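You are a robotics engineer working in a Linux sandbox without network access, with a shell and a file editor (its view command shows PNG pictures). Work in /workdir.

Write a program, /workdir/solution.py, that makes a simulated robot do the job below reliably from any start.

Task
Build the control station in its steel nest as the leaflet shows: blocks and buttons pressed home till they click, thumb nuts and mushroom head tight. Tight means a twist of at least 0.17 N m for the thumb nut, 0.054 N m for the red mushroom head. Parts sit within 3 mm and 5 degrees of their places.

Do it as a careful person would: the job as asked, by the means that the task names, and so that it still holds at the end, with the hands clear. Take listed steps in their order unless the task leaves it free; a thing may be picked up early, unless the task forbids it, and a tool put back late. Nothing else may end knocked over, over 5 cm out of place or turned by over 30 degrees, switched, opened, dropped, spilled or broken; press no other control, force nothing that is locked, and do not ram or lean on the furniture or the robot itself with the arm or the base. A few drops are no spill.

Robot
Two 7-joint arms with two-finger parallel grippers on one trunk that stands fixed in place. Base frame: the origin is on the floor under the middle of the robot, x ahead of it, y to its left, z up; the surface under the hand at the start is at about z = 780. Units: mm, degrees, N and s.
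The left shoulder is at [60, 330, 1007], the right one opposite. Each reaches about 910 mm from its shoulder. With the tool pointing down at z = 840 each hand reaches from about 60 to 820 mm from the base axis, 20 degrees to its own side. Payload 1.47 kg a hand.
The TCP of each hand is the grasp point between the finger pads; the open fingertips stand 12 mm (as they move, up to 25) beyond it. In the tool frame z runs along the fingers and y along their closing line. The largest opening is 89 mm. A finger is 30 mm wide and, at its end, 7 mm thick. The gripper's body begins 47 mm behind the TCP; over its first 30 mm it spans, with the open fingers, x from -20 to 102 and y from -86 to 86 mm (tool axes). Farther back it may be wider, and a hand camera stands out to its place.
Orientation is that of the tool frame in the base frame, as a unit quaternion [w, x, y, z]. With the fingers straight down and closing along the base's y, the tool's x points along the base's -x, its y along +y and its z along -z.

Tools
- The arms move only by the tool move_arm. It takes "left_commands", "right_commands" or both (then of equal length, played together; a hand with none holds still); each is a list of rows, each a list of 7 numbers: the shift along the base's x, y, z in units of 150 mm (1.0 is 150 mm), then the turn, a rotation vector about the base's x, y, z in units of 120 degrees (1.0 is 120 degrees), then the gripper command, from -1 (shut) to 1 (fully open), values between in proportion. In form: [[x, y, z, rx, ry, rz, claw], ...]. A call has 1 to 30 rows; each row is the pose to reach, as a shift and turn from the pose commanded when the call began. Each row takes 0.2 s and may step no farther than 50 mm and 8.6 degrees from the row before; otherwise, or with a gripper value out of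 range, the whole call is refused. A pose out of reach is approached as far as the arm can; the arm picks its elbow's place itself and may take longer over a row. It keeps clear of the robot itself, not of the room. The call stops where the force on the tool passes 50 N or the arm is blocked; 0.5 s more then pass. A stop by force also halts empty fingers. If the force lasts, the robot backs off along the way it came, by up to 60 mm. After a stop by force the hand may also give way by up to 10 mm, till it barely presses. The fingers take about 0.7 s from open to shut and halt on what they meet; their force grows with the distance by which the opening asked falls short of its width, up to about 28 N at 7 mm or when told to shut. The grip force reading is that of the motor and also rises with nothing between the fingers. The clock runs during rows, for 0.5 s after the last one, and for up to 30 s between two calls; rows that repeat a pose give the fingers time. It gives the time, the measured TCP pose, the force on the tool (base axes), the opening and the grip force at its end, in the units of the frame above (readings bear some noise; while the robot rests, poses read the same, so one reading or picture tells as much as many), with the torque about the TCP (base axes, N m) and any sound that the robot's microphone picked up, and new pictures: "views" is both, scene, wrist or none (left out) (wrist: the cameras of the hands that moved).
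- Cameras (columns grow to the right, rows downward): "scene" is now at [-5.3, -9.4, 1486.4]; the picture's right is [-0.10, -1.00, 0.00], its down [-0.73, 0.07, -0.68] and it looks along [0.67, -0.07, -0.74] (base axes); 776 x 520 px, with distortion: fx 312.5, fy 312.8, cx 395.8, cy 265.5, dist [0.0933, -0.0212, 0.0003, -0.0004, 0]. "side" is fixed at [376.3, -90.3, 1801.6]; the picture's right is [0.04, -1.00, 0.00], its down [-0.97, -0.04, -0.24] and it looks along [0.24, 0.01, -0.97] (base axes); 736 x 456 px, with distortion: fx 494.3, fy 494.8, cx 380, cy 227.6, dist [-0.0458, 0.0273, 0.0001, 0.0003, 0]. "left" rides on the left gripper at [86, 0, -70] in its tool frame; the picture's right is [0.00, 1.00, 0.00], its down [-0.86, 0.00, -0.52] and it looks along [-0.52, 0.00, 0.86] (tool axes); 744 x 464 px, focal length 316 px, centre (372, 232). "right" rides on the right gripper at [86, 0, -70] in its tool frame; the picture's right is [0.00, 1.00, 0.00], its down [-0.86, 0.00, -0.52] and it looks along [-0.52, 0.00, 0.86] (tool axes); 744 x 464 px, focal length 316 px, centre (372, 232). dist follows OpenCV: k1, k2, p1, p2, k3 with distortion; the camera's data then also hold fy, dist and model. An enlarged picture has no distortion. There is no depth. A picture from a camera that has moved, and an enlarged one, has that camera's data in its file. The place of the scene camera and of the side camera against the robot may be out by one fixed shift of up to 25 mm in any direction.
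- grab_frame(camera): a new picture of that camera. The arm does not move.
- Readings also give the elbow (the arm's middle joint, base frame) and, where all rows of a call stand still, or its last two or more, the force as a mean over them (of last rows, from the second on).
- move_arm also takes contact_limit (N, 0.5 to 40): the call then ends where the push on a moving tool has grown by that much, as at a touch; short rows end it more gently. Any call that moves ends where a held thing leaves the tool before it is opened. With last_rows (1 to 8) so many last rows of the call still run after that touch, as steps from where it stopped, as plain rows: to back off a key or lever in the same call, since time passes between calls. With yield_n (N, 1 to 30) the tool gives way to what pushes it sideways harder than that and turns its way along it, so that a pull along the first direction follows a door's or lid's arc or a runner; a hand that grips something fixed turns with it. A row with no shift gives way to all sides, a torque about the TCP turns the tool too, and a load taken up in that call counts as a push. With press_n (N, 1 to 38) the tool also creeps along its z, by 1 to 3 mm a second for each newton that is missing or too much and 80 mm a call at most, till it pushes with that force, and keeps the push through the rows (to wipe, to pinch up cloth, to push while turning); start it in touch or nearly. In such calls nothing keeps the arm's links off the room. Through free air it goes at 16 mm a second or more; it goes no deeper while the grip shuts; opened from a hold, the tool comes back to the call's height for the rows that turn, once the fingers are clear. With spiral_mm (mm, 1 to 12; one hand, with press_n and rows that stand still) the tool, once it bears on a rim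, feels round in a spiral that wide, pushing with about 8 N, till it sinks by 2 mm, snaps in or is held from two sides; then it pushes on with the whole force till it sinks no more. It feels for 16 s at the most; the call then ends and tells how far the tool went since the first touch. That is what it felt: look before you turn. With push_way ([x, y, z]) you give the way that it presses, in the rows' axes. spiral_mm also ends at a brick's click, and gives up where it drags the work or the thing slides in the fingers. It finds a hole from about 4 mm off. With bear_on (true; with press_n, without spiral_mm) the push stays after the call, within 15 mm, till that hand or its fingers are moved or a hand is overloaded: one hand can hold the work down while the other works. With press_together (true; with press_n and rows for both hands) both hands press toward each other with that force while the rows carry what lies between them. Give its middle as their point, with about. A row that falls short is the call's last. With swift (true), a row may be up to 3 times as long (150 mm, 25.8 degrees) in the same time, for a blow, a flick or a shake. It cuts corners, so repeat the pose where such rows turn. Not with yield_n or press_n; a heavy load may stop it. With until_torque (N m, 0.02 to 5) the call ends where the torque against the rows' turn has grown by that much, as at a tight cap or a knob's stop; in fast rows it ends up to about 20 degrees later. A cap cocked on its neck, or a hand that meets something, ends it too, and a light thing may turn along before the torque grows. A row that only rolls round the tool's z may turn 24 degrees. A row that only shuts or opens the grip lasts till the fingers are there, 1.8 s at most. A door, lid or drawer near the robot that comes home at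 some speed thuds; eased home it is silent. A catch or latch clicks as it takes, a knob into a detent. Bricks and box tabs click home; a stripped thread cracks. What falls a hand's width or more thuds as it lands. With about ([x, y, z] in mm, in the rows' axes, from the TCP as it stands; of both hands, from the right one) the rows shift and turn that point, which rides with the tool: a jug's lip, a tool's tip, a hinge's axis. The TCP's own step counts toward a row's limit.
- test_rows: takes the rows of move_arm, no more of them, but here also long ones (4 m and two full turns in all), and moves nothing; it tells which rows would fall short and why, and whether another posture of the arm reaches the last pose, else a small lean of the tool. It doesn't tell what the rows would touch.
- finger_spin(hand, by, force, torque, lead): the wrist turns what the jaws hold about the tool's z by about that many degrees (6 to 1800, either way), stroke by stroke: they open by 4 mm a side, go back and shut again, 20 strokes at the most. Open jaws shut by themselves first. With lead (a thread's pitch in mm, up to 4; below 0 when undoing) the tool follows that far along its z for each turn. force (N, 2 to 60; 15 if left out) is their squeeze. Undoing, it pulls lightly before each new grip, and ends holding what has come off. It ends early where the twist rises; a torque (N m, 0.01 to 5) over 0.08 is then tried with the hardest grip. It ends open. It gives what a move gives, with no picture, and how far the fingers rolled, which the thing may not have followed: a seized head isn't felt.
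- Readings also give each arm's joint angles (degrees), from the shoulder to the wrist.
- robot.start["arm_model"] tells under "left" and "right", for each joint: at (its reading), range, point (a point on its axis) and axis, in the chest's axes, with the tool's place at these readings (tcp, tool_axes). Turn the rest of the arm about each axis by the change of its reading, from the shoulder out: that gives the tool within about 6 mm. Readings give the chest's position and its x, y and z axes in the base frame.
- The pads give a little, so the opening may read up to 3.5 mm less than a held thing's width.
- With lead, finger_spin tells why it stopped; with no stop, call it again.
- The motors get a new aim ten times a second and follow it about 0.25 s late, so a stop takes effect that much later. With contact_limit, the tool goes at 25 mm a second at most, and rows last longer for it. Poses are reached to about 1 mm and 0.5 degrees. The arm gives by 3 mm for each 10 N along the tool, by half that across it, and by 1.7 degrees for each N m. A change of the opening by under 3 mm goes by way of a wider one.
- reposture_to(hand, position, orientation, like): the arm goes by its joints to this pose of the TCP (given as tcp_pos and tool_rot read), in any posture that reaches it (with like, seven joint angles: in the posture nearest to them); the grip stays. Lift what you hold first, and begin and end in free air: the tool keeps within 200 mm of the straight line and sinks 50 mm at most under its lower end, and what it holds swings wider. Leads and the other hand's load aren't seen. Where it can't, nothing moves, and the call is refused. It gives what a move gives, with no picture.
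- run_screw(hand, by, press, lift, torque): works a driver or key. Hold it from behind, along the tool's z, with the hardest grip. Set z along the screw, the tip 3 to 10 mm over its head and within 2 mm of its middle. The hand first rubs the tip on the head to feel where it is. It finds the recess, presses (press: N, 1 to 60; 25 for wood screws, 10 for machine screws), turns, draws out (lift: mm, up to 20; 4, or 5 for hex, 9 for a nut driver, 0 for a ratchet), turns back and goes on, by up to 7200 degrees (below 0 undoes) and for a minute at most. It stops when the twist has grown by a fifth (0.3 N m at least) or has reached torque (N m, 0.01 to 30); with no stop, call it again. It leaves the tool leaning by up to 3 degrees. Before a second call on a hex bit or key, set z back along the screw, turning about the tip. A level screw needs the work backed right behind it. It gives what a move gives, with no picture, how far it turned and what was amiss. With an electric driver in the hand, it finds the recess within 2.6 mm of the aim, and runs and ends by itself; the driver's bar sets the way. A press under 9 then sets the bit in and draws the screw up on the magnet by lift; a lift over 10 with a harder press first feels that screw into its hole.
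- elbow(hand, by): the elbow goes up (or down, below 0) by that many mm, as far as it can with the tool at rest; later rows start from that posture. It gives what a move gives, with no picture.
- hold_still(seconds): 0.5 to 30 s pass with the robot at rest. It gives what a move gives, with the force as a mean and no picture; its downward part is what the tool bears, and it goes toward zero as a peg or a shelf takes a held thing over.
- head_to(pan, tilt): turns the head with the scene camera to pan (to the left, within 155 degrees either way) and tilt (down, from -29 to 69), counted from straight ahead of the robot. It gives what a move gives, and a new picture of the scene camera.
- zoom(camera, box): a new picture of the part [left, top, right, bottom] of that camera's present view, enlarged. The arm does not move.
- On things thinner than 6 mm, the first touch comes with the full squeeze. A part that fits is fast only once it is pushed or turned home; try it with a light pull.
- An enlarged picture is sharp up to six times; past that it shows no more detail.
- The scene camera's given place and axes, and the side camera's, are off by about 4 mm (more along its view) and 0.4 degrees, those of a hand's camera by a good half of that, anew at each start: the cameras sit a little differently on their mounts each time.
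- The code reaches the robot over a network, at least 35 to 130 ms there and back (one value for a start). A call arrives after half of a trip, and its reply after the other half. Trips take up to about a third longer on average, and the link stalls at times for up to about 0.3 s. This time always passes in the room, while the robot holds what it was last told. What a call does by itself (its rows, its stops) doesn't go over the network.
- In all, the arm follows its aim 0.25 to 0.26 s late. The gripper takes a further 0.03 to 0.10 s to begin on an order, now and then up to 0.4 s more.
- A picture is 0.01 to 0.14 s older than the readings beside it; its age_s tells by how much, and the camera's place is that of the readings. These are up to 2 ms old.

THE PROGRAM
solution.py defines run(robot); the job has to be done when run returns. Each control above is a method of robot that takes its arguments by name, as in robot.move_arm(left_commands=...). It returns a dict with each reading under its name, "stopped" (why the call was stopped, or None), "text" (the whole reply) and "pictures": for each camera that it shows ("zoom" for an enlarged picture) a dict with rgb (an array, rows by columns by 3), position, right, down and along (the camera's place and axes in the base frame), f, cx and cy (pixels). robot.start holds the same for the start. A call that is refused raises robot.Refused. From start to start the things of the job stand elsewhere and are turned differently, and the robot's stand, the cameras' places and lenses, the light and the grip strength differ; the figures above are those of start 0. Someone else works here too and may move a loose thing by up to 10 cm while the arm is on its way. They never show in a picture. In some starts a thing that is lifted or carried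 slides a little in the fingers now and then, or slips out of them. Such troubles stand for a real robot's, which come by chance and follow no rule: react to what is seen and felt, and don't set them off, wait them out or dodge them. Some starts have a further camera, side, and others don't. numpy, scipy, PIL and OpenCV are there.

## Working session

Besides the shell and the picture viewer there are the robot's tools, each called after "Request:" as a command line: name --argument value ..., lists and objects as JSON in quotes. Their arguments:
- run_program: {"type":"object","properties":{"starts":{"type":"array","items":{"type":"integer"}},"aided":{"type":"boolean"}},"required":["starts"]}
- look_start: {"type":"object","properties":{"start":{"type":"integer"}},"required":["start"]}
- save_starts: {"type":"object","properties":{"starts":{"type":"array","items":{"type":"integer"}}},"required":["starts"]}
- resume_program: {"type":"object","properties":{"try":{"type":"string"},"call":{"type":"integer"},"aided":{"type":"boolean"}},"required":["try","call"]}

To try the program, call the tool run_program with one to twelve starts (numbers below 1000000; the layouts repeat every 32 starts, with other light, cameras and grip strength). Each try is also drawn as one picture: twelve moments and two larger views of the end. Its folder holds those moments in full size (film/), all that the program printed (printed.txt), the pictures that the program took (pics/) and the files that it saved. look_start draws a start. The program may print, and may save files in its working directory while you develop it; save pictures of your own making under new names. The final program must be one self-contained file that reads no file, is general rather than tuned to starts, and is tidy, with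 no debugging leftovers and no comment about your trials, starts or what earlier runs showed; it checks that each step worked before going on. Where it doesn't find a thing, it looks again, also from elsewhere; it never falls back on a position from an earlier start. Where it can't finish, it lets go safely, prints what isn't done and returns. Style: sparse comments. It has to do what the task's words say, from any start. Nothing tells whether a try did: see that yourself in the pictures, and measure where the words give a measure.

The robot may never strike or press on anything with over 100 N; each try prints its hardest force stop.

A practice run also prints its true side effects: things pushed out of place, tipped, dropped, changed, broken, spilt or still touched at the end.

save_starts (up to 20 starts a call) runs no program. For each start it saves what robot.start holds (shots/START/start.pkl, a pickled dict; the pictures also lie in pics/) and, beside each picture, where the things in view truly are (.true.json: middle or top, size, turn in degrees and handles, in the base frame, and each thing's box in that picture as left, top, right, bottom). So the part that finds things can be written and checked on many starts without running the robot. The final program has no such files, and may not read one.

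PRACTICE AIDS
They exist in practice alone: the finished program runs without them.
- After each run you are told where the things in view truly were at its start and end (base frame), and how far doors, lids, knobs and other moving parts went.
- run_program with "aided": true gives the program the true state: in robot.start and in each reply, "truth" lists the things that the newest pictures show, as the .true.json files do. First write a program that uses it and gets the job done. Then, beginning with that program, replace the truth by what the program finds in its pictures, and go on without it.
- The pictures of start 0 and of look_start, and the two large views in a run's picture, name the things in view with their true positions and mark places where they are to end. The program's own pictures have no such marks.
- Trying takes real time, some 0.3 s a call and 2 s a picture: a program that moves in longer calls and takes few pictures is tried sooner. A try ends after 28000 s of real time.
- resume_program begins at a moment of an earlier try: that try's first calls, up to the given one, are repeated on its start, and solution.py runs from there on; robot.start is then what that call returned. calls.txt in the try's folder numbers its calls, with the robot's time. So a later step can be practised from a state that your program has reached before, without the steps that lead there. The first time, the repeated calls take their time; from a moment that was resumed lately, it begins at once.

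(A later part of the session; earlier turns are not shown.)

```bash
cd /workdir; cat dev/d_arm.py dev/z_debug.py dev/make.sh
```

```text
# ---------------------------------------------------------------- arms

class Arm:
    def __init__(self, robot, name):
        self.robot, self.name = robot, name
        self.side = 1 if name == "left" else -1
        self.shoulder = vec(*robot.start["chest position"]) + (60, 330 * self.side, 0)
        self.rest = tool_pose([330, 430 * self.side, 1090], -90 * self.side)
        self.lens, self.camera_offsets = Lens(), []
        self.claw, self.held, self.clicks, self.tried = FULL_OPENING, None, 0, Counter()
        self.read(robot.start)

    def call(self, control, **arguments):
        try:
            return getattr(self.robot, control)(**arguments)
        except self.robot.Refused as refusal:
            raise Trouble(f"the robot refused: {refusal}") from refusal

    def read(self, reply, aim=None):
        """Takes in the readings, and averages them into an estimate of the commanded pose."""
        w, x, y, z = reply[self.name + "_tool_rot"]
        self.pose = Pose(reply[self.name + "_tcp_pos"], Rotation.from_quat([x, y, z, w]).as_matrix())
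        self.force = vec(*reply[self.name + "_contact_force"])
        self.torque = vec(*reply[self.name + "_wrist_torque"])
        self.elbow = vec(*reply[self.name + "_elbow"])
        self.width = reply[self.name + "_gripper_width"]
        self.twist = self.side * reply[self.name + "_joint angles"][6]
        self.stopped = reply["stopped"] or ""
        self.clicks += "snap" in reply["text"]
        if aim is None or self.stopped or not self.pose.near(aim, 3, 1.5):
            self.aim, self.trust = self.pose, 1
            return
        self.trust = min(self.trust + 1, 4)
        turn = rot(rotvec_of(self.pose.R @ aim.R.T) / self.trust)
        self.aim = Pose(aim.p + (self.pose.p - aim.p) / self.trust, turn @ aim.R)

    @property
    def load(self):
        return Thing(self.held.shape, self.pose @ self.held.pose)

    def posture(self, pose):
        """With the elbow up: the distance from shoulder to wrist, and the wrist's twist and bend."""
        z = pose.R[:, 2]
        out = pose.p - WRIST_BEHIND * z - self.shoulder
        forearm = unit(unit(out) - 0.9 * UP * np.sqrt(max(0, 1 - (np.linalg.norm(out) / 725) ** 2)))
        aside = unit(forearm - (forearm @ z) * z)
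        twist = np.degrees(np.arctan2(aside @ pose.R[:, 1], aside @ pose.R[:, 0]))
        return np.linalg.norm(out - WRIST_ASIDE * aside), twist, angle_between(forearm, z)

    def strain(self, pose):
        """Zero for an easy pose, infinite for one out of reach."""
        stretch, twist, bend = self.posture(pose)
        if not 200 < stretch < WRIST_REACH or abs(twist) > MOST_TWIST or bend < 12 or pose.p[0] < 280:
            return np.inf
        return max(0, stretch - 600) / 15 + max(0, abs(twist) - 130) / 20 + abs(twist) / 400 + max(0, 28 - bend) / 6

    def unwound_yaw(self, pose, twist):
        nominal = twist + 180 + bearing(pose.p - self.shoulder)
        return nominal + wrap(tool_yaw(pose) - nominal)

    def path(self, goals, step=45, turn=8):
        """Poses along straight lines that turn the way the wrist allows."""
        pose, poses = self.aim, []
        yaw = self.unwound_yaw(pose, self.twist)
        for goal in goals:
            if poses and goal.near(pose, 0.1, 0.1):
                continue
            small = goal.near(pose, 100, 20)
            swing = wrap(tool_yaw(goal) - yaw) if small else self.unwound_yaw(goal, self.posture(goal)[1]) - yaw
            tilt = rotvec_of(about_z(-swing) @ goal.R @ pose.R.T)
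            count = int(1 + max(np.linalg.norm(goal.p - pose.p) / step, (abs(swing) + np.linalg.norm(tilt)) / turn))
            for t in np.arange(1, count + 1) / count:
                poses.append(Pose(pose.p + t * (goal.p - pose.p), about_z(t * swing) @ rot(t * tilt) @ pose.R))
            pose, yaw = goal, yaw + swing
        return poses

    def send(self, shifts, aim=None, **options):
        claw = float(np.clip(2 * self.claw / FULL_OPENING - 1, -1, 1))
        rows = [[float(v) for v in vec(*shift) / ROW_UNITS] + [claw] for shift in shifts]
        self.read(self.call("move_arm", **{self.name + "_commands": rows}, **options), aim)
        if self.held and self.width < 10:
            raise Trouble("it slipped out of the fingers")

    def play(self, poses, **options):
        """Runs the poses as rows; False if the robot stopped on the way."""
        while poses:
            shifts = []
            for pose in poses[:30]:
                turn = rotvec_of(pose.R @ self.aim.R.T)
                if np.linalg.norm(turn) > 150 and shifts:
                    break
                shifts.append((*pose.p - self.aim.p, *turn))
            self.send(shifts, poses[len(shifts) - 1], **options)
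            if self.stopped:
                return False
            poses = poses[len(shifts):]
        return True

    def move(self, *goals, step=45):
        poses = self.path(goals, step)
        if not self.play(poses + poses[-1:]):
            raise Trouble("the arm was stopped: " + self.stopped)

    def settle(self, goal, mm=0.4, tries=3):
        for _ in range(tries):
            self.move(goal, step=20)
            if np.linalg.norm((self.pose.p - goal.p)[:2]) < mm:
                break

    def feel(self, goal, force):
        """Moves till it touches something; True if it did."""
        return not self.play(self.path([goal], 5), contact_limit=force)

    def press(self, force, rows=6, slide=(0, 0)):
        self.send([[*slide, 0, 0, 0, 0]] * rows, press_n=force, push_way=[0, 0, -1])

    def grip(self, opening):
        self.claw = opening
        self.send([[0] * 6] * 2, self.aim)

    def turn(self, degrees, about=None, **options):
        """Turns clockwise: round the tool's own axis, or round an upright axis through a point."""
        axis, step, pivot = (self.aim.R[:, 2], 23.5, self.aim.p) if about is None else (-UP, 8, about)
        turns = np.outer(np.linspace(0, degrees, int(np.ceil(abs(degrees) / step)) + 1)[1:], axis)
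        if about is not None:
            options["about"] = (about - self.aim.p).tolist()
        self.send([(0, 0, 0, *turn) for turn in turns], nudged(self.aim, vec(0, 0, 0, *turns[-1]), pivot), **options)

    def take_posture(self, pose):
        x, y, z, w = Rotation.from_matrix(pose.R).as_quat()
        like = [-self.side * bearing(pose.p - self.shoulder), 0, 0, 110, 0, 65, self.side * self.posture(pose)[1]]
        self.read(self.call("reposture_to", hand=self.name, position=pose.p.tolist(),
                            orientation=[float(v) for v in (w, x, y, z)], like=[float(v) for v in like]))

    @property
    def elbow_aside(self):
        wrist = self.pose.p - WRIST_BEHIND * self.pose.R[:, 2]
        return abs((self.elbow - self.shoulder) @ unit(np.cross(UP, wrist - self.shoulder)))

    def lift_elbow(self):
        self.read(self.call("elbow", hand=self.name, by=200), self.aim)

    def view(self, box):
        picture = self.call("zoom", camera=self.name, box=[int(round(v)) for v in box])["pictures"]["zoom"]
        self.camera_offsets.append(picture["position"] - self.pose(CAMERA.p))
        return View(picture, self.lens, self.width, self.camera_offsets)

    def look(self, *clouds, margin=14):
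        """An enlarged picture that holds these points."""
        local = (self.pose @ CAMERA @ self.lens.mount).inverse()(np.vstack(clouds))
        pixels = PICTURE / 2 + FOCAL * local[:, :2] / np.maximum(local[:, 2:], 20)
        low, high = np.clip(pixels.min(0) - margin, 0, PICTURE), np.clip(pixels.max(0) + margin, 0, PICTURE)
        half = PICTURE / 2 * np.clip(((high - low) / PICTURE).max(), 1 / 4, 1)
        middle = np.clip((low + high) / 2, half, PICTURE - half)
        return self.view([*(middle - half), *(middle + half)])


# ======== debug hooks (development only)
import pickle, time, traceback, functools
np.set_printoptions(suppress=True, linewidth=200, precision=2)
NAMES={'steel nest':NEST,'station box':BOX,'station cover':COVER,'cable gland':GLAND,'thumb nut':NUT,'red mushroom head':MUSHROOM,'green contact block':BLOCKS[GREEN],'blue lamp block':BLOCKS[BLUE],'red contact block':BLOCKS[RED],'green run button':BUTTONS[GREEN],'blue pilot lens':BUTTONS[BLUE],'stop actuator':BUTTONS[RED],'housing tray':TRAYS[0],'button tray':TRAYS[1]}
class D: clock=0; n=0; truth=[]; log=[]; calls=0; out=None; t0=time.time(); views=[]; states=[]
def say(*a):
    if D.out is None: D.out=open('log.txt','w')
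    print('[%4.0f c%d]'%(D.clock,D.calls),*a,file=D.out,flush=True)
class Spy:
    def __init__(s,r): s.r=r; s.start=r.start; s.Refused=r.Refused
    def __getattr__(s,name):
        def f(**k):
            D.calls+=1
            r=getattr(s.r,name)(**k); D.clock=r.get('clock',D.clock)
            if name=='zoom': D.truth=r.get('truth') or []
            else:
                x=[l for l in r['text'].split('\n') if not l.startswith(('left','right','chest','head','clock'))]
                if x: say('   >',name,[l[:150] for l in x])
            return r
        return f
def truth_of(shape,pose,T):
    c=pose(shape.middle); tt=[t for t in T if NAMES.get(t['name']) is shape]
    if not tt: return 'no truth'
    t=min(tt,key=lambda t:np.linalg.norm(c-t['centre']))
    return 'err xy %s foot %.1f yaw %.1f tilt %.1f/%s'%((c-t['centre'])[:2].round(1),pose(shape.cloud)[:,2].min()-t['foot_top_z'][0],wrap(pose.yaw-t['yaw'],360/shape.symmetry) if shape.symmetry else 0,pose.tilt,t.get('tilt'))
def hook(cls,name):
    def deco(g):
        f=getattr(cls,name)
        setattr(cls,name,lambda *a,**k:g(f,*a,**k)); return g
    return deco
@hook(Arm,'view')
def _(f,arm,box):
    v=f(arm,box); D.n+=1; v.n=D.n; v.truth=D.truth; v.marks=[]
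    D.log.append(dict(n=D.n,jpg=cv2.imencode('.jpg',v.rgb[...,::-1],[1,93])[1].tobytes(),given=(v.given.p,v.given.R),f=v.focal,centre=v.centre,hand=arm.name,w=arm.width,truth=D.truth,marks=v.marks,clock=D.clock,tcp=arm.pose.p))
    return v
def mark(view,tag,thing):
    view.marks.append((tag,thing.shape.name,thing.pose.p,thing.pose.R))
    say(' ',tag,'#%d'%view.n,thing.shape.name,'sc %.2f'%thing.score,thing.pose.p.round(1),truth_of(thing.shape,thing.pose,view.truth))
@hook(Arm,'read')
def _(f,arm,reply,aim=None):
    f(arm,reply,aim); arm.joints=np.round(reply[arm.name+'_joint angles']).astype(int)
@hook(Builder,'get_ready')
def _(f,b):
    f(b); T=[t for e in D.log for t in e['truth']]
    say('height %.2f'%b.bench.height,'missing',[s.name for s in b.bench.missing()],'clutter',len(b.bench.clutter),'leads',len(b.leads),'real %.0f'%(time.time()-D.t0))
    for t in b.bench.things: say('  thing',t.shape.name,'%.2f'%t.score,t.level,t.pose.p.round(),round(t.pose.yaw),truth_of(t.shape,t.pose,T))
    D.bench=([(t.shape.name,t.pose.p,t.pose.R) for t in b.bench.things],b.bench.clutter,b.bench.bare,b.bench.height)
@hook(Builder,'plan')
def _(f,b,shape,seat):
    D.states.append((D.calls,shape.name,[[(t.shape.name,t.pose.p,t.pose.R) for t in g] for g in (b.bench.fixed,b.bench.loose,b.bench.built)]))
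    part,t,direct=r=f(b,shape,seat); g=t.grip
    say('PLAN',part.shape.name,part.pose.p.round(),'direct' if direct else 'relay to %s'%t.goal.p.round(),t.arm.name,'cost %.1f'%t.cost,'w',g.width,'op',g.opening,(g.pose@Pose([0,0,tip_reach(g.width)])).p.round(1),'lean %.0f'%(180-g.pose.tilt),'real %.0f'%(time.time()-D.t0)); return r
@hook(Builder,'widest_stroke')
def _(f,b,step):
    arm,g,s,e=r=f(b,step); say('STROKE',arm.name,round(s),round(e),(g.pose@Pose([0,0,tip_reach(g.width)])).p.round(1),'op',g.opening,'lean %.0f'%(180-g.pose.tilt)); return r
@hook(Arm,'look')
def _(f,arm,*a,**k):
    D.view=f(arm,*a,**k); return D.view
@hook(Builder,'confirm')
def _(f,b,arm,part):
    try: f(b,arm,part)
    finally: mark(D.view,'confirm' if part.level else 'confirm(free)',part)
@hook(Builder,'sight_load')
def _(f,b,arm,view):
    p=arm.held.pose; r=f(b,arm,view)
    t=Thing(arm.held.shape,view.tool@arm.held.pose); t.score=arm.held.edge_score; mark(view,'load' if r else 'load UNCLEAR',t)
    if not p.near(arm.held.pose,1,2): say('      SHIFT',arm.held.pose.p-p.p,rotvec_of(arm.held.pose.R@p.R.T),'w',arm.width)
    return r
@hook(Builder,'sight_seat')
def _(f,b,step,views):
    seat=f(b,step,views); base=Thing(step.base,seat@step.offset.inverse()); base.score=judge(base,views,b.bench.around(b.bench.placed(step.base)))[1]; mark(views[-1],'base',base); D.seat=seat
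    say('      moved',seat.p-step.seat(b.bench).p); return seat
@hook(Builder,'seated')
def _(f,b,step,part,views,height):
    r=f(b,step,part,views,height); mark(views[0],'verify' if r else 'verify FAILED',r or part); say('      off seat',(r or part).pose.p-step.seat(b.bench).p); return r
@hook(Arm,'press')
def _(f,arm,force,*a,**k):
    o=lambda:((arm.pose@arm.held.pose).p-D.seat.p).round(1) if arm.held else arm.pose.p
    o0=o(); f(arm,force,*a,**k); say('  slide' if 'slide' in k else '  press',force,o0,'->',o(),'F',arm.force,'w',arm.width)
@hook(Arm,'settle')
def _(f,arm,goal,*a,**k):
    c=D.calls; f(arm,goal,*a,**k); say('  settle',D.calls-c,(arm.pose.p-goal.p).round(1),rotvec_of(arm.pose.R@goal.R.T).round(1))
@hook(Arm,'feel')
def _(f,arm,goal,*a,**k):
    r=f(arm,goal,*a,**k); say('  feel',r,(arm.pose.p-goal.p).round(1),'F',arm.force); return r
@hook(Arm,'turn')
def _(f,arm,deg,*a,**k):
    j=arm.twist; f(arm,deg,*a,**k)
    if arm.claw<arm.width-0.5 and deg>0: say('  roll %.0f did %.1f'%(deg,j-arm.twist),arm.pose.p,'T',arm.torque,'F',arm.force,'w',arm.width)
@hook(Arm,'move')
def _(f,arm,*goals,**k):
    f(arm,*goals,**k)
    if not arm.pose.near(goals[-1],2.5,1.5) and k.get('step')!=20: say('  MOVE OFF',arm.name,arm.pose.p-goals[-1].p,goals[-1].p,arm.joints)
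    if len(goals)>1: say('  went',arm.name,arm.pose.p.round(),round(tool_yaw(arm.pose)),arm.joints,'aside %.0f'%arm.elbow_aside,np.round(arm.posture(arm.pose)))
@hook(Arm,'lift_elbow')
def _(f,arm):
    f(arm); say('  ELBOW',arm.name,arm.joints,'aside %.0f'%arm.elbow_aside)
@hook(Arm,'take_posture')
def _(f,arm,pose):
    f(arm,pose); say('  POSTURE',arm.name,arm.joints,'aside %.0f'%arm.elbow_aside)
_init=Trouble.__init__
def _ti(s,*a): _init(s,*a); say('TROUBLE',*a)
Trouble.__init__=_ti
@hook(Bench,'search')
def _(f,b,views,area,*a,**k):
    before=list(b.things); t0=time.time(); f(b,views,area,*a,**k)
    if len(before)>8:
        T=[t for v in views for t in v.truth]; say('search',a,k,'%.0fs'%(time.time()-t0),'views',[v.n for v in views][::3],'missing',[s.name for s in b.missing()])
        for t in b.things:
            if t not in before: say('   found',t.shape.name,'%.2f'%t.score,t.pose.p.round(),truth_of(t.shape,t.pose,T))
_binit=Builder.__init__
def _bi(s,r): _binit(s,r); D.b=s
Builder.__init__=_bi
_run=run
def run(robot):
    try: _run(Spy(robot))
    except Exception: say(traceback.format_exc()); print(traceback.format_exc()[-600:])
    import resource; say('END real %.0f'%(time.time()-D.t0),'cpu %.0f'%time.process_time(),'rss',resource.getrusage(0).ru_maxrss//1024)
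    pickle.dump((D.log,{a.name:(a.lens.mount.p,a.lens.mount.R,a.lens.gain) for a in D.b.arms},getattr(D,'bench',None),D.states),open('views.pkl','wb'))
cd /workdir; cat dev/[a-g]_*.py > dev/clean.py; if [ "$1" = clean ]; then cp dev/clean.py solution.py; else cat dev/clean.py dev/z_debug.py $1 > solution.py; fi; python3 -c "import solution" && wc -l solution.py
python3 /workdir/dev/clash.py
```

```bash
cd /workdir; for s in 8 10 11 12; do echo == $s; n=$(grep -n "pop" runs/033_start$s/log.txt | head -1 | cut -d: -f1); sed -n "$((n-22)),$((n+3))p" runs/033_start$s/log.txt | cut -c1-190 | grep -v "went\|moved\|off seat"; done
```

```text
== 8
[ 851 c504]   load #111 mushroom head sc 0.79 [610.1 172.9 902.9] err xy [ 0.  -0.1] foot 0.8 yaw 0.0 tilt 0.0/1
[ 851 c504]   base #111 stop actuator sc 0.90 [597.1 131.9 831.6] err xy [ 0.1 -0.1] foot -0.4 yaw 0.0 tilt 0.0/0
[ 854 c507]   load #112 mushroom head sc 0.75 [597.1 131.3 877.6] err xy [0.1 0.4] foot -0.4 yaw 0.0 tilt 0.0/0
[ 854 c507]   base #112 stop actuator sc 0.89 [597.1 131.9 831.6] err xy [ 0.1 -0.1] foot -0.4 yaw 0.0 tilt 0.0/0
[ 857 c510]   settle 3 [-0.3  0.4 -0.1] [-0.1 -0.2  0.3]
[ 859 c511]   press 1.5 [-0.2  0.3 15.9] -> [ 0.2  0.1 11. ] F [-1.3  0.3  0.3] w 39.4
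[ 860 c512]   slide 1.5 [ 0.2  0.1 11. ] -> [-0.1 -0.1  8.3] F [-0.6  0.2 -0.8] w 39.4
[ 862 c513]   press 1.5 [-0.1 -0.1  8.3] -> [0.1 0.2 7.7] F [ 0.7 -0.7  1. ] w 39.4
[ 864 c516]   verify #113 mushroom head sc 0.82 [596.9 132.2 867.3] err xy [-0.   0.2] foot -0.7 yaw 0.0 tilt 0.0/0
[ 864 c516] STROKE left 305 15 [0. 0. 7.] op 52 lean 0
[ 883 c518]   settle 1 [ 0.1 -0.2 -0.6] [ 0.1 -0.1 -0.3]
[ 886 c520]   press 1.5 [596.9 132.1 898.2] -> [597.3 131.8 896.5] F [-1.1 -0.9  1.2] w 39.4
[ 895 c525]   settle 2 [ 0.2 -0.5  0.4] [ 0.1  0.1 -0.3]
[ 905 c530]   settle 1 [-0.  -0.3  0.2] [0.  0.  0.3]
[ 909 c532]   roll 290 did 274.4 [596.7 132.  895.1] T [-0.01  0.    0.04] F [-0.7 -0.5 -0.8] w 39.6
[ 914 c535]   settle 1 [-0.4 -0.   0.6] [ 0.1 -0.1  0.2]
[ 919 c537]   roll 290 did 274.3 [597.4 132.4 894.9] T [ 0.02 -0.03  0.  ] F [ 0.8 -0.7  0.1] w 39.9
[ 925 c541]   settle 2 [-0.1 -0.5 -0.3] [ 0.2 -0.1 -0. ]
[ 929 c543]    > move_arm ['heard: pop']
[ 935 c546]   settle 1 [ 0.1 -0.3  0.3] [ 0.1 -0.1 -0. ]
[ 944 c551]   settle 1 [-0.2 -0.1 -0.1] [-0.1 -0.1 -0.2]
[ 954 c556]   settle 1 [ 0.1  0.3 -0.4] [ 0.1 -0.2  0.1]
== 10
[ 898 c512]   load #112 mushroom head sc 0.84 [508.9 207.3 901.6] err xy [-0.1 -0.7] foot -0.4 yaw 0.0 tilt 0.0/0
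[ 898 c512]   base #112 stop actuator sc 0.89 [541.6 180.3 831.7] err xy [-0.4 -0.8] foot -0.3 yaw 0.0 tilt 0.1/0
[ 901 c515]   load #113 mushroom head sc 0.84 [541.3 179.9 878.3] err xy [-0.7 -0.1] foot -0.7 yaw 0.0 tilt 0.0/0
[ 901 c515]   base #113 stop actuator sc 0.87 [541.5 180.3 831.7] err xy [-0.4 -0.7] foot -0.3 yaw 0.0 tilt 0.1/0
[ 902 c516]   settle 1 [-0.  -0.2  0.2] [-0.  -0.2  0. ]
[ 904 c517]   press 1.5 [ 0.1 -0.3 16.2] -> [-0.1  0.  10.8] F [ 1.1 -0.3 -0.2] w 40.2
[ 906 c518]   slide 1.5 [-0.1  0.  10.8] -> [-0.2  0.3  7.8] F [ 0.  -0.4 -0.8] w 40.2
[ 908 c519]   press 1.5 [-0.2  0.3  7.8] -> [-0.3  0.1  6.4] F [-0.4  1.4  1.4] w 40.2
[ 910 c522]   verify #114 mushroom head sc 0.92 [541.4 180.5 867.2] err xy [ 0.4 -0.5] foot -0.8 yaw 0.0 tilt 0.0/0
[ 910 c522] STROKE left 308 18 [0. 0. 7.] op 52 lean 0
[ 935 c526]   settle 2 [-0.8  0.1 -0.2] [ 0.1  0.1 -0.1]
[ 938 c528]   press 1.5 [541.3 180.7 897.7] -> [541.6 180.8 896.1] F [ 0.  -0.1 -0.1] w 39.6
[ 941 c529]   roll 290 did 264.3 [541.1 181.3 896.2] T [0.02 0.01 0.02] F [-0.7  0.1 -0.8] w 39.7
[ 947 c532]   settle 1 [0. 0. 0.] [ 0.  -0.3  0.3]
[ 951 c534]   roll 290 did 263.7 [541.1 180.7 896.8] T [ 0.04  0.   -0.01] F [-1.5  1.9 -0.7] w 40.3
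[ 957 c537]   settle 1 [-0.2 -0.5 -0.4] [ 0.2 -0.2 -0.1]
[ 962 c539]    > move_arm ['heard: pop']
[ 962 c539]   roll 290 did 264.8 [541.3 180.1 896.4] T [ 0.05 -0.03  0.  ] F [-0.5 -1.  -0.6] w 39.9
[ 967 c542]   settle 1 [-0.1  0.  -0.6] [0.  0.  0.3]
[ 972 c544]   roll 290 did 265.0 [541.4 180.6 894.5] T [-0.05  0.03  0.  ] F [-0.2  0.2 -0.2] w 39.9
== 11
[ 850 c531]   feel False [0.5 0.6 0.2] F [-0.1  0.   0.7]
[ 854 c535]   load #107 mushroom head sc 0.78 [ 464.7 -185.   784. ] err xy [-0.3  0. ] foot -0.0 yaw 0.0 tilt 0.0/0
[ 856 c536]   feel False [ 1.1 -0.2 -0.4] F [-0.4 -0.1 -0.2]
[ 859 c538]   load #108 mushroom head sc 0.78 [486.1 138.6 900.9] err xy [ 0.2 -0.3] foot -0.2 yaw 0.0 tilt 0.0/0
[ 859 c538]   base #108 stop actuator sc 0.94 [451.7 164.5 831.7] err xy [-0.3 -0.5] foot -0.3 yaw 0.0 tilt 0.1/0
[ 862 c541]   load #109 mushroom head sc 0.78 [452.1 165.2 877.2] err xy [0.1 0.2] foot 0.2 yaw 0.0 tilt 0.0/0
[ 862 c541]   base #109 stop actuator sc 0.91 [451.8 164.5 831.7] err xy [-0.2 -0.4] foot -0.3 yaw 0.0 tilt 0.1/0
[ 865 c544]   settle 3 [0.3 0.  0.5] [ 0.  -0.   0.1]
[ 867 c545]   press 1.5 [ 0.4  0.  16.5] -> [ 0.2  0.6 12. ] F [ 0.3 -0.2 -0.6] w 39.8
[ 868 c546]   slide 1.5 [ 0.2  0.6 12. ] -> [ 0.4 -0.3  9.4] F [-1.5  0.2  0.2] w 39.8
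[ 870 c547]   press 1.5 [ 0.4 -0.3  9.4] -> [0.5 0.3 7.8] F [-0.4  0.9  2.4] w 39.8
[ 873 c550]   verify #110 mushroom head sc 0.86 [451.9 164.  867.4] err xy [-0.1 -1. ] foot -0.6 yaw 0.0 tilt 0.2/0
[ 873 c550] STROKE right 377 87 [0. 0. 7.] op 52 lean 0
[ 893 c553]   settle 2 [ 0.7 -0.7  1.8] [-0.1 -0.2 -0.4]
[ 896 c555]   press 1.5 [452.4 163.9 899. ] -> [452.3 164.  898. ] F [-0.7  1.5  0.8] w 39.7
[ 899 c556]   roll 290 did 271.1 [453.4 163.5 897.2] T [-0.05 -0.06  0.03] F [-0.6 -0.3 -2.1] w 39.7
[ 906 c560]   settle 2 [-0.5 -0.7  0.3] [-0.2  0.1 -0.1]
[ 910 c562]    > move_arm ['heard: pop']
[ 916 c566]   settle 2 [ 0.3 -0.5 -1. ] [-0.1  0.1 -0.1]
[ 927 c572]   settle 2 [ 0.3 -0.4 -0.6] [ 0.2 -0.1  0.2]
[ 938 c578]   settle 2 [-0.4  0.7 -0.9] [ 0.  -0.2 -0.1]
== 12
[ 864 c494]   feel False [-0.  -0.1  0.1] F [-0.6  0.2 -0.1]
[ 866 c496]   load #114 mushroom head sc 0.79 [470.9  98.9 901.3] err xy [-0.  -0.1] foot 0.3 yaw 0.0 tilt 0.0/0
[ 866 c496]   base #114 stop actuator sc 0.93 [500.9  67.6 831.8] err xy [-0.1 -0.4] foot -0.2 yaw 0.0 tilt 0.1/0
[ 869 c499]   load #115 mushroom head sc 0.77 [500.8  67.1 877.3] err xy [-0.2  0.1] foot 0.3 yaw 0.0 tilt 0.0/0
[ 869 c499]   base #115 stop actuator sc 0.91 [500.9  67.6 831.8] err xy [-0.1 -0.4] foot -0.2 yaw 0.0 tilt 0.1/0
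[ 871 c500]   settle 1 [ 0.3 -0.1  0.4] [0.1 0.1 0.3]
[ 872 c501]   press 1.5 [ 0.2 -0.1 16.4] -> [-0.  -0.3 11.8] F [-1.  -0.5 -0.4] w 40.1
[ 874 c502]   slide 1.5 [-0.  -0.3 11.8] -> [ 1.6  0.3 10.1] F [0.  0.5 0.9] w 40.1
[ 876 c503]   press 1.5 [ 1.6  0.3 10.1] -> [0.7 0.3 8.3] F [ 0.1 -0.2  1.2] w 40.1
[ 879 c506]   verify #116 mushroom head sc 0.83 [500.6  67.6 867.4] err xy [-0.4  0.6] foot -0.6 yaw 0.0 tilt 0.1/0
[ 879 c506] STROKE right 367 77 [0. 0. 7.] op 52 lean 0
[ 900 c509]   settle 2 [0.4 0.7 0.1] [0.3 0.  0. ]
[ 902 c511]   press 1.5 [500.7  68.5 898.2] -> [500.8  68.5 897.9] F [-0.3  0.2  1.7] w 39.8
[ 905 c512]   roll 290 did 269.8 [501.   67.5 896.6] T [0.   0.03 0.01] F [-0.5 -0.1 -0.3] w 39.6
[ 911 c515]   settle 1 [ 0.3  0.  -0. ] [0.2 0.1 0.3]
[ 916 c517]   roll 290 did 270.3 [500.7  67.2 896.3] T [-0.01  0.03 -0.01] F [-0.2 -0.5 -1.8] w 39.7
[ 921 c520]   settle 1 [ 0.2 -0.1 -0.4] [-0.   0.1  0.2]
[ 925 c522]    > move_arm ['heard: pop']
[ 931 c525]   settle 1 [ 0.1 -0.3 -0.8] [ 0.1 -0.1  0. ]
[ 935 c527]   roll 290 did 270.6 [500.8  67.7 894.7] T [ 0.02 -0.03 -0.02] F [ 0.5 -0.4 -1. ] w 39.7
[ 941 c530]   settle 1 [-0.3 -0.4  0.7] [-0.   0.1 -0.1]
```

```bash
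cd /workdir; grep -l "finger_spin" runs/*/calls.txt; grep -n finger_spin runs/*/calls.txt | cut -c1-200 | head -20; sed -n 515,545p runs/033_start8/calls.txt | cut -c1-160
```

```text
runs/008_start15/calls.txt
runs/009_start15/calls.txt
runs/016_start3/calls.txt
runs/016_start4/calls.txt
runs/016_start5/calls.txt
runs/016_start7/calls.txt
runs/016_start9/calls.txt
runs/008_start15/calls.txt:207:207 296.1 s finger_spin
runs/008_start15/calls.txt:209:209 311.4 s finger_spin
runs/008_start15/calls.txt:211:211 313.5 s finger_spin
runs/008_start15/calls.txt:213:213 315.7 s finger_spin
runs/009_start15/calls.txt:214:214 320.8 s finger_spin
runs/009_start15/calls.txt:216:216 350.0 s finger_spin
runs/009_start15/calls.txt:218:218 386.6 s finger_spin
runs/009_start15/calls.txt:220:220 424.4 s finger_spin
runs/009_start15/calls.txt:222:222 449.8 s finger_spin
runs/016_start3/calls.txt:492:492 888.2 s finger_spin
runs/016_start3/calls.txt:494:494 947.7 s finger_spin
runs/016_start3/calls.txt:496:496 1007.1 s finger_spin
runs/016_start3/calls.txt:498:498 1067.8 s finger_spin
runs/016_start4/calls.txt:463:463 761.3 s finger_spin
runs/016_start4/calls.txt:469:469 826.7 s finger_spin
runs/016_start4/calls.txt:471:471 886.4 s finger_spin
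runs/016_start4/calls.txt:473:473 945.9 s finger_spin
runs/016_start5/calls.txt:625:625 1073.2 s finger_spin
runs/016_start5/calls.txt:627:627 1075.4 s finger_spin
runs/016_start5/calls.txt:629:629 1077.5 s finger_spin
515 864.5 s move_arm
516 864.6 s zoom
517 882.2 s move_arm
518 883.3 s move_arm
519 884.5 s move_arm
520 885.9 s move_arm
521 889.0 s move_arm
522 890.2 s move_arm
523 893.3 s move_arm
524 894.3 s move_arm
525 895.2 s move_arm
526 896.4 s move_arm
527 899.7 s move_arm
528 900.8 s move_arm
529 904.0 s move_arm
530 904.9 s move_arm
531 906.1 s move_arm
532 909.3 s move_arm
533 910.4 s move_arm
534 913.6 s move_arm
535 914.5 s move_arm
536 915.7 s move_arm
537 918.9 s move_arm
538 920.0 s move_arm
539 923.2 s move_arm
540 924.1 s move_arm
541 925.1 s move_arm
542 926.3 s move_arm
543 929.4 s move_arm
544 930.6 s move_arm
545 933.8 s move_arm
```

```bash
cd /workdir; for r in 009_start15 016_start3 016_start4 016_start5 016_start7 016_start9; do echo == $r; grep -n -B1 -A0 "finger_spin\|pop" runs/$r/log.txt | cut -c1-330 | head -14; done; ls runs/033_start8; ls runs/033_start8/film | head -20; cat runs/033_start8/printed.txt | head -30
```

```text
== 009_start15
== 016_start3
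397-[ 804 c478]   X down 9.5 [-0.3  0.6  9.5] F [-0.4 -0.9  0.3] T [-0.03 -0.01  0.04] w 39.8 gf 27.8 j 11.7
398:[ 805 c479]    > move_arm ['heard: pop']
--
410-[ 837 c491]   settle 1 [-0.3 -0.1 -0. ] [ 0.2 -0.2  0.1]
411:[ 888 c492]    > finger_spin ['fingers rolled: 900.0', 'strokes: 6']
--
415-[ 888 c493]       T actuator [572.  92.] [833.0, 871.0] y28.0 t0 | oom head [572.  92.] [869.0, 891.0] y40.0 t0 |
416:[ 948 c494]    > finger_spin ['fingers rolled: 900.0', 'strokes: 6']
--
420-[ 948 c495]       T actuator [572.  91.] [833.0, 871.0] y-155.0 t0 | oom head [572.  91.] [869.0, 891.0] y-143.0 t0 |
421:[1007 c496]    > finger_spin ['fingers rolled: 900.0', 'strokes: 6']
--
425-[1007 c497]       T actuator [572.  91.] [833.0, 871.0] y24.0 t0 | oom head [572.  91.] [869.0, 891.0] y35.0 t0 |
426:[1068 c498]    > finger_spin ['fingers rolled: 900.0', 'strokes: 6']
== 016_start4
386-[ 755 c462]   settle 1 [-0.  -0.2  0. ] [0.2 0.1 0.1]
387:[ 761 c463]    > finger_spin ['heard: pop', 'fingers rolled: 150.0', 'strokes: 2', 'stopped: it has come off its thread and is still held']
--
389-[ 761 c463] clock: 761.3
390:left_tc ['heard: pop', 'fingers rolled: 150.0', 'strokes: 2', 'stopped: it has come off its thread and is still held']
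--
394-[ 766 c467]   press 1 [449.5 -13.2 898. ] -> [448.  -14.7 898.2] F [ 0.3 -0.2  1.1] w 39.6
395:[ 827 c469]    > finger_spin ['fingers rolled: 900.0', 'strokes: 6']
--
399-[ 827 c470]       T actuator [449. -14.] [832.0, 870.0] y-62.0 t0 | oom head [449. -14.] [867.0, 889.0] y150.0 t0 |
400:[ 886 c471]    > finger_spin ['fingers rolled: 900.0', 'strokes: 6']
--
404-[ 886 c472]       T actuator [448. -13.] [832.0, 870.0] y-53.0 t0 | oom head [448. -13.] [866.0, 888.0] y-31.0 t0 |
405:[ 946 c473]    > finger_spin ['fingers rolled: 900.0', 'strokes: 6']
== 016_start5
545-[1071 c624]   settle 3 [ 0.1  0.4 -0.7] [-0.1  0.1 -0. ]
546:[1073 c625]    > finger_spin ['fingers rolled: 0.0', 'strokes: 0', 'stopped: the jaws are shut, and hold nothing']
--
550-[1073 c626]       T actuator [652. -73.] [832.0, 870.0] y106.0 t0 | oom head [ 349. -159.] [780.0, 802.0] y127.0 t0 |
551:[1075 c627]    > finger_spin ['fingers rolled: 0.0', 'strokes: 0', 'stopped: the jaws are shut, and hold nothing']
--
555-[1075 c628]       T actuator [652. -73.] [832.0, 870.0] y106.0 t0 | oom head [ 349. -159.] [780.0, 802.0] y127.0 t0 |
556:[1078 c629]    > finger_spin ['fingers rolled: 0.0', 'strokes: 0', 'stopped: the jaws are shut, and hold nothing']
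--
560-[1078 c630]       T actuator [652. -73.] [832.0, 870.0] y106.0 t0 | oom head [ 349. -159.] [780.0, 802.0] y127.0 t0 |
561:[1080 c631]    > finger_spin ['fingers rolled: 0.0', 'strokes: 0', 'stopped: the jaws are shut, and hold nothing']
== 016_start7
504-[ 960 c567]   X down 9.5 [ 0.8 -0.9  9.2] F [-0.9  0.9  0.1] T [-0.01  0.07  0.  ] w 39.8 gf 27.5 j -15.2
505:[ 960 c568]    > move_arm ['heard: pop']
--
518-[ 998 c584]   settle 3 [0.1 0.1 0.3] [-0.2  0.1  0.2]
519:[1058 c585]    > finger_spin ['fingers rolled: 900.0', 'strokes: 7']
--
523-[1058 c586]       T actuator [469. 145.] [832.0, 870.0] y141.0 t0 | oom head [469. 145.] [867.0, 889.0] y47.0 t0 |
524:[1120 c587]    > finger_spin ['fingers rolled: 900.0', 'strokes: 7']
--
528-[1120 c588]       T actuator [469. 145.] [833.0, 871.0] y91.0 t0 | oom head [469. 145.] [868.0, 890.0] y-135.0 t0 |
529:[1180 c589]    > finger_spin ['fingers rolled: 900.0', 'strokes: 7']
--
533-[1180 c590]       T actuator [469. 145.] [833.0, 871.0] y-87.0 t0 | oom head [469. 145.] [868.0, 890.0] y45.0 t0 |
534:[1240 c591]    > finger_spin ['fingers rolled: 900.0', 'strokes: 7']
== 016_start9
481-[ 906 c542]   settle 3 [ 0.2 -0.5  0.1] [ 0.  -0.3 -0.1]
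482:[ 910 c543]    > finger_spin ['heard: pop', 'fingers rolled: 41.0', 'strokes: 1', 'stopped: it has come off its thread and is still held']
--
484-[ 910 c543] clock: 910.0
485:left_tc ['heard: pop', 'fingers rolled: 41.0', 'strokes: 1', 'stopped: it has come off its thread and is still held']
--
489-[ 915 c547]   press 1 [430.1 208.5 897.4] -> [430.1 207.3 897.7] F [0.5 1.3 2.7] w 39.7
490:[ 977 c549]    > finger_spin ['fingers rolled: 900.0', 'strokes: 7']
--
494-[ 977 c550]       T actuator [430. 207.] [832.0, 870.0] y-76.0 t0 | oom head [430. 207.] [867.0, 889.0] y-158.0 t0 |
495:[1038 c551]    > finger_spin ['fingers rolled: 900.0', 'strokes: 7']
--
499-[1038 c552]       T actuator [429. 207.] [833.0, 871.0] y-152.0 t0 | oom head [429. 207.] [868.0, 890.0] y22.0 t0 |
500:[1100 c553]    > finger_spin ['fingers rolled: 900.0', 'strokes: 7']
calls.txt
film
film.png
log.txt
pics
printed.txt
solution.py
views.pkl
00_0s.png
01_47s.png
02_161s.png
03_252s.png
04_397s.png
05_605s.png
06_929s.png
07_1145s.png
08_1410s.png
09_1739s.png
10_2390s.png
11_2717s.png
mushroom head: it is not where it was
mushroom head: it is not tight
mushroom head: it is not tight
mushroom head: it is not tight
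mushroom head: it is not tight
mushroom head: it is not tight
mushroom head: it is not tight
mushroom head: it is not tight
mushroom head: it is not tight
mushroom head: it is not tight
mushroom head: it is not tight
mushroom head: it is not tight
mushroom head: it is not tight
Not done: mushroom headgrep: runs/009_start15/log.txt: No such file or directory
```

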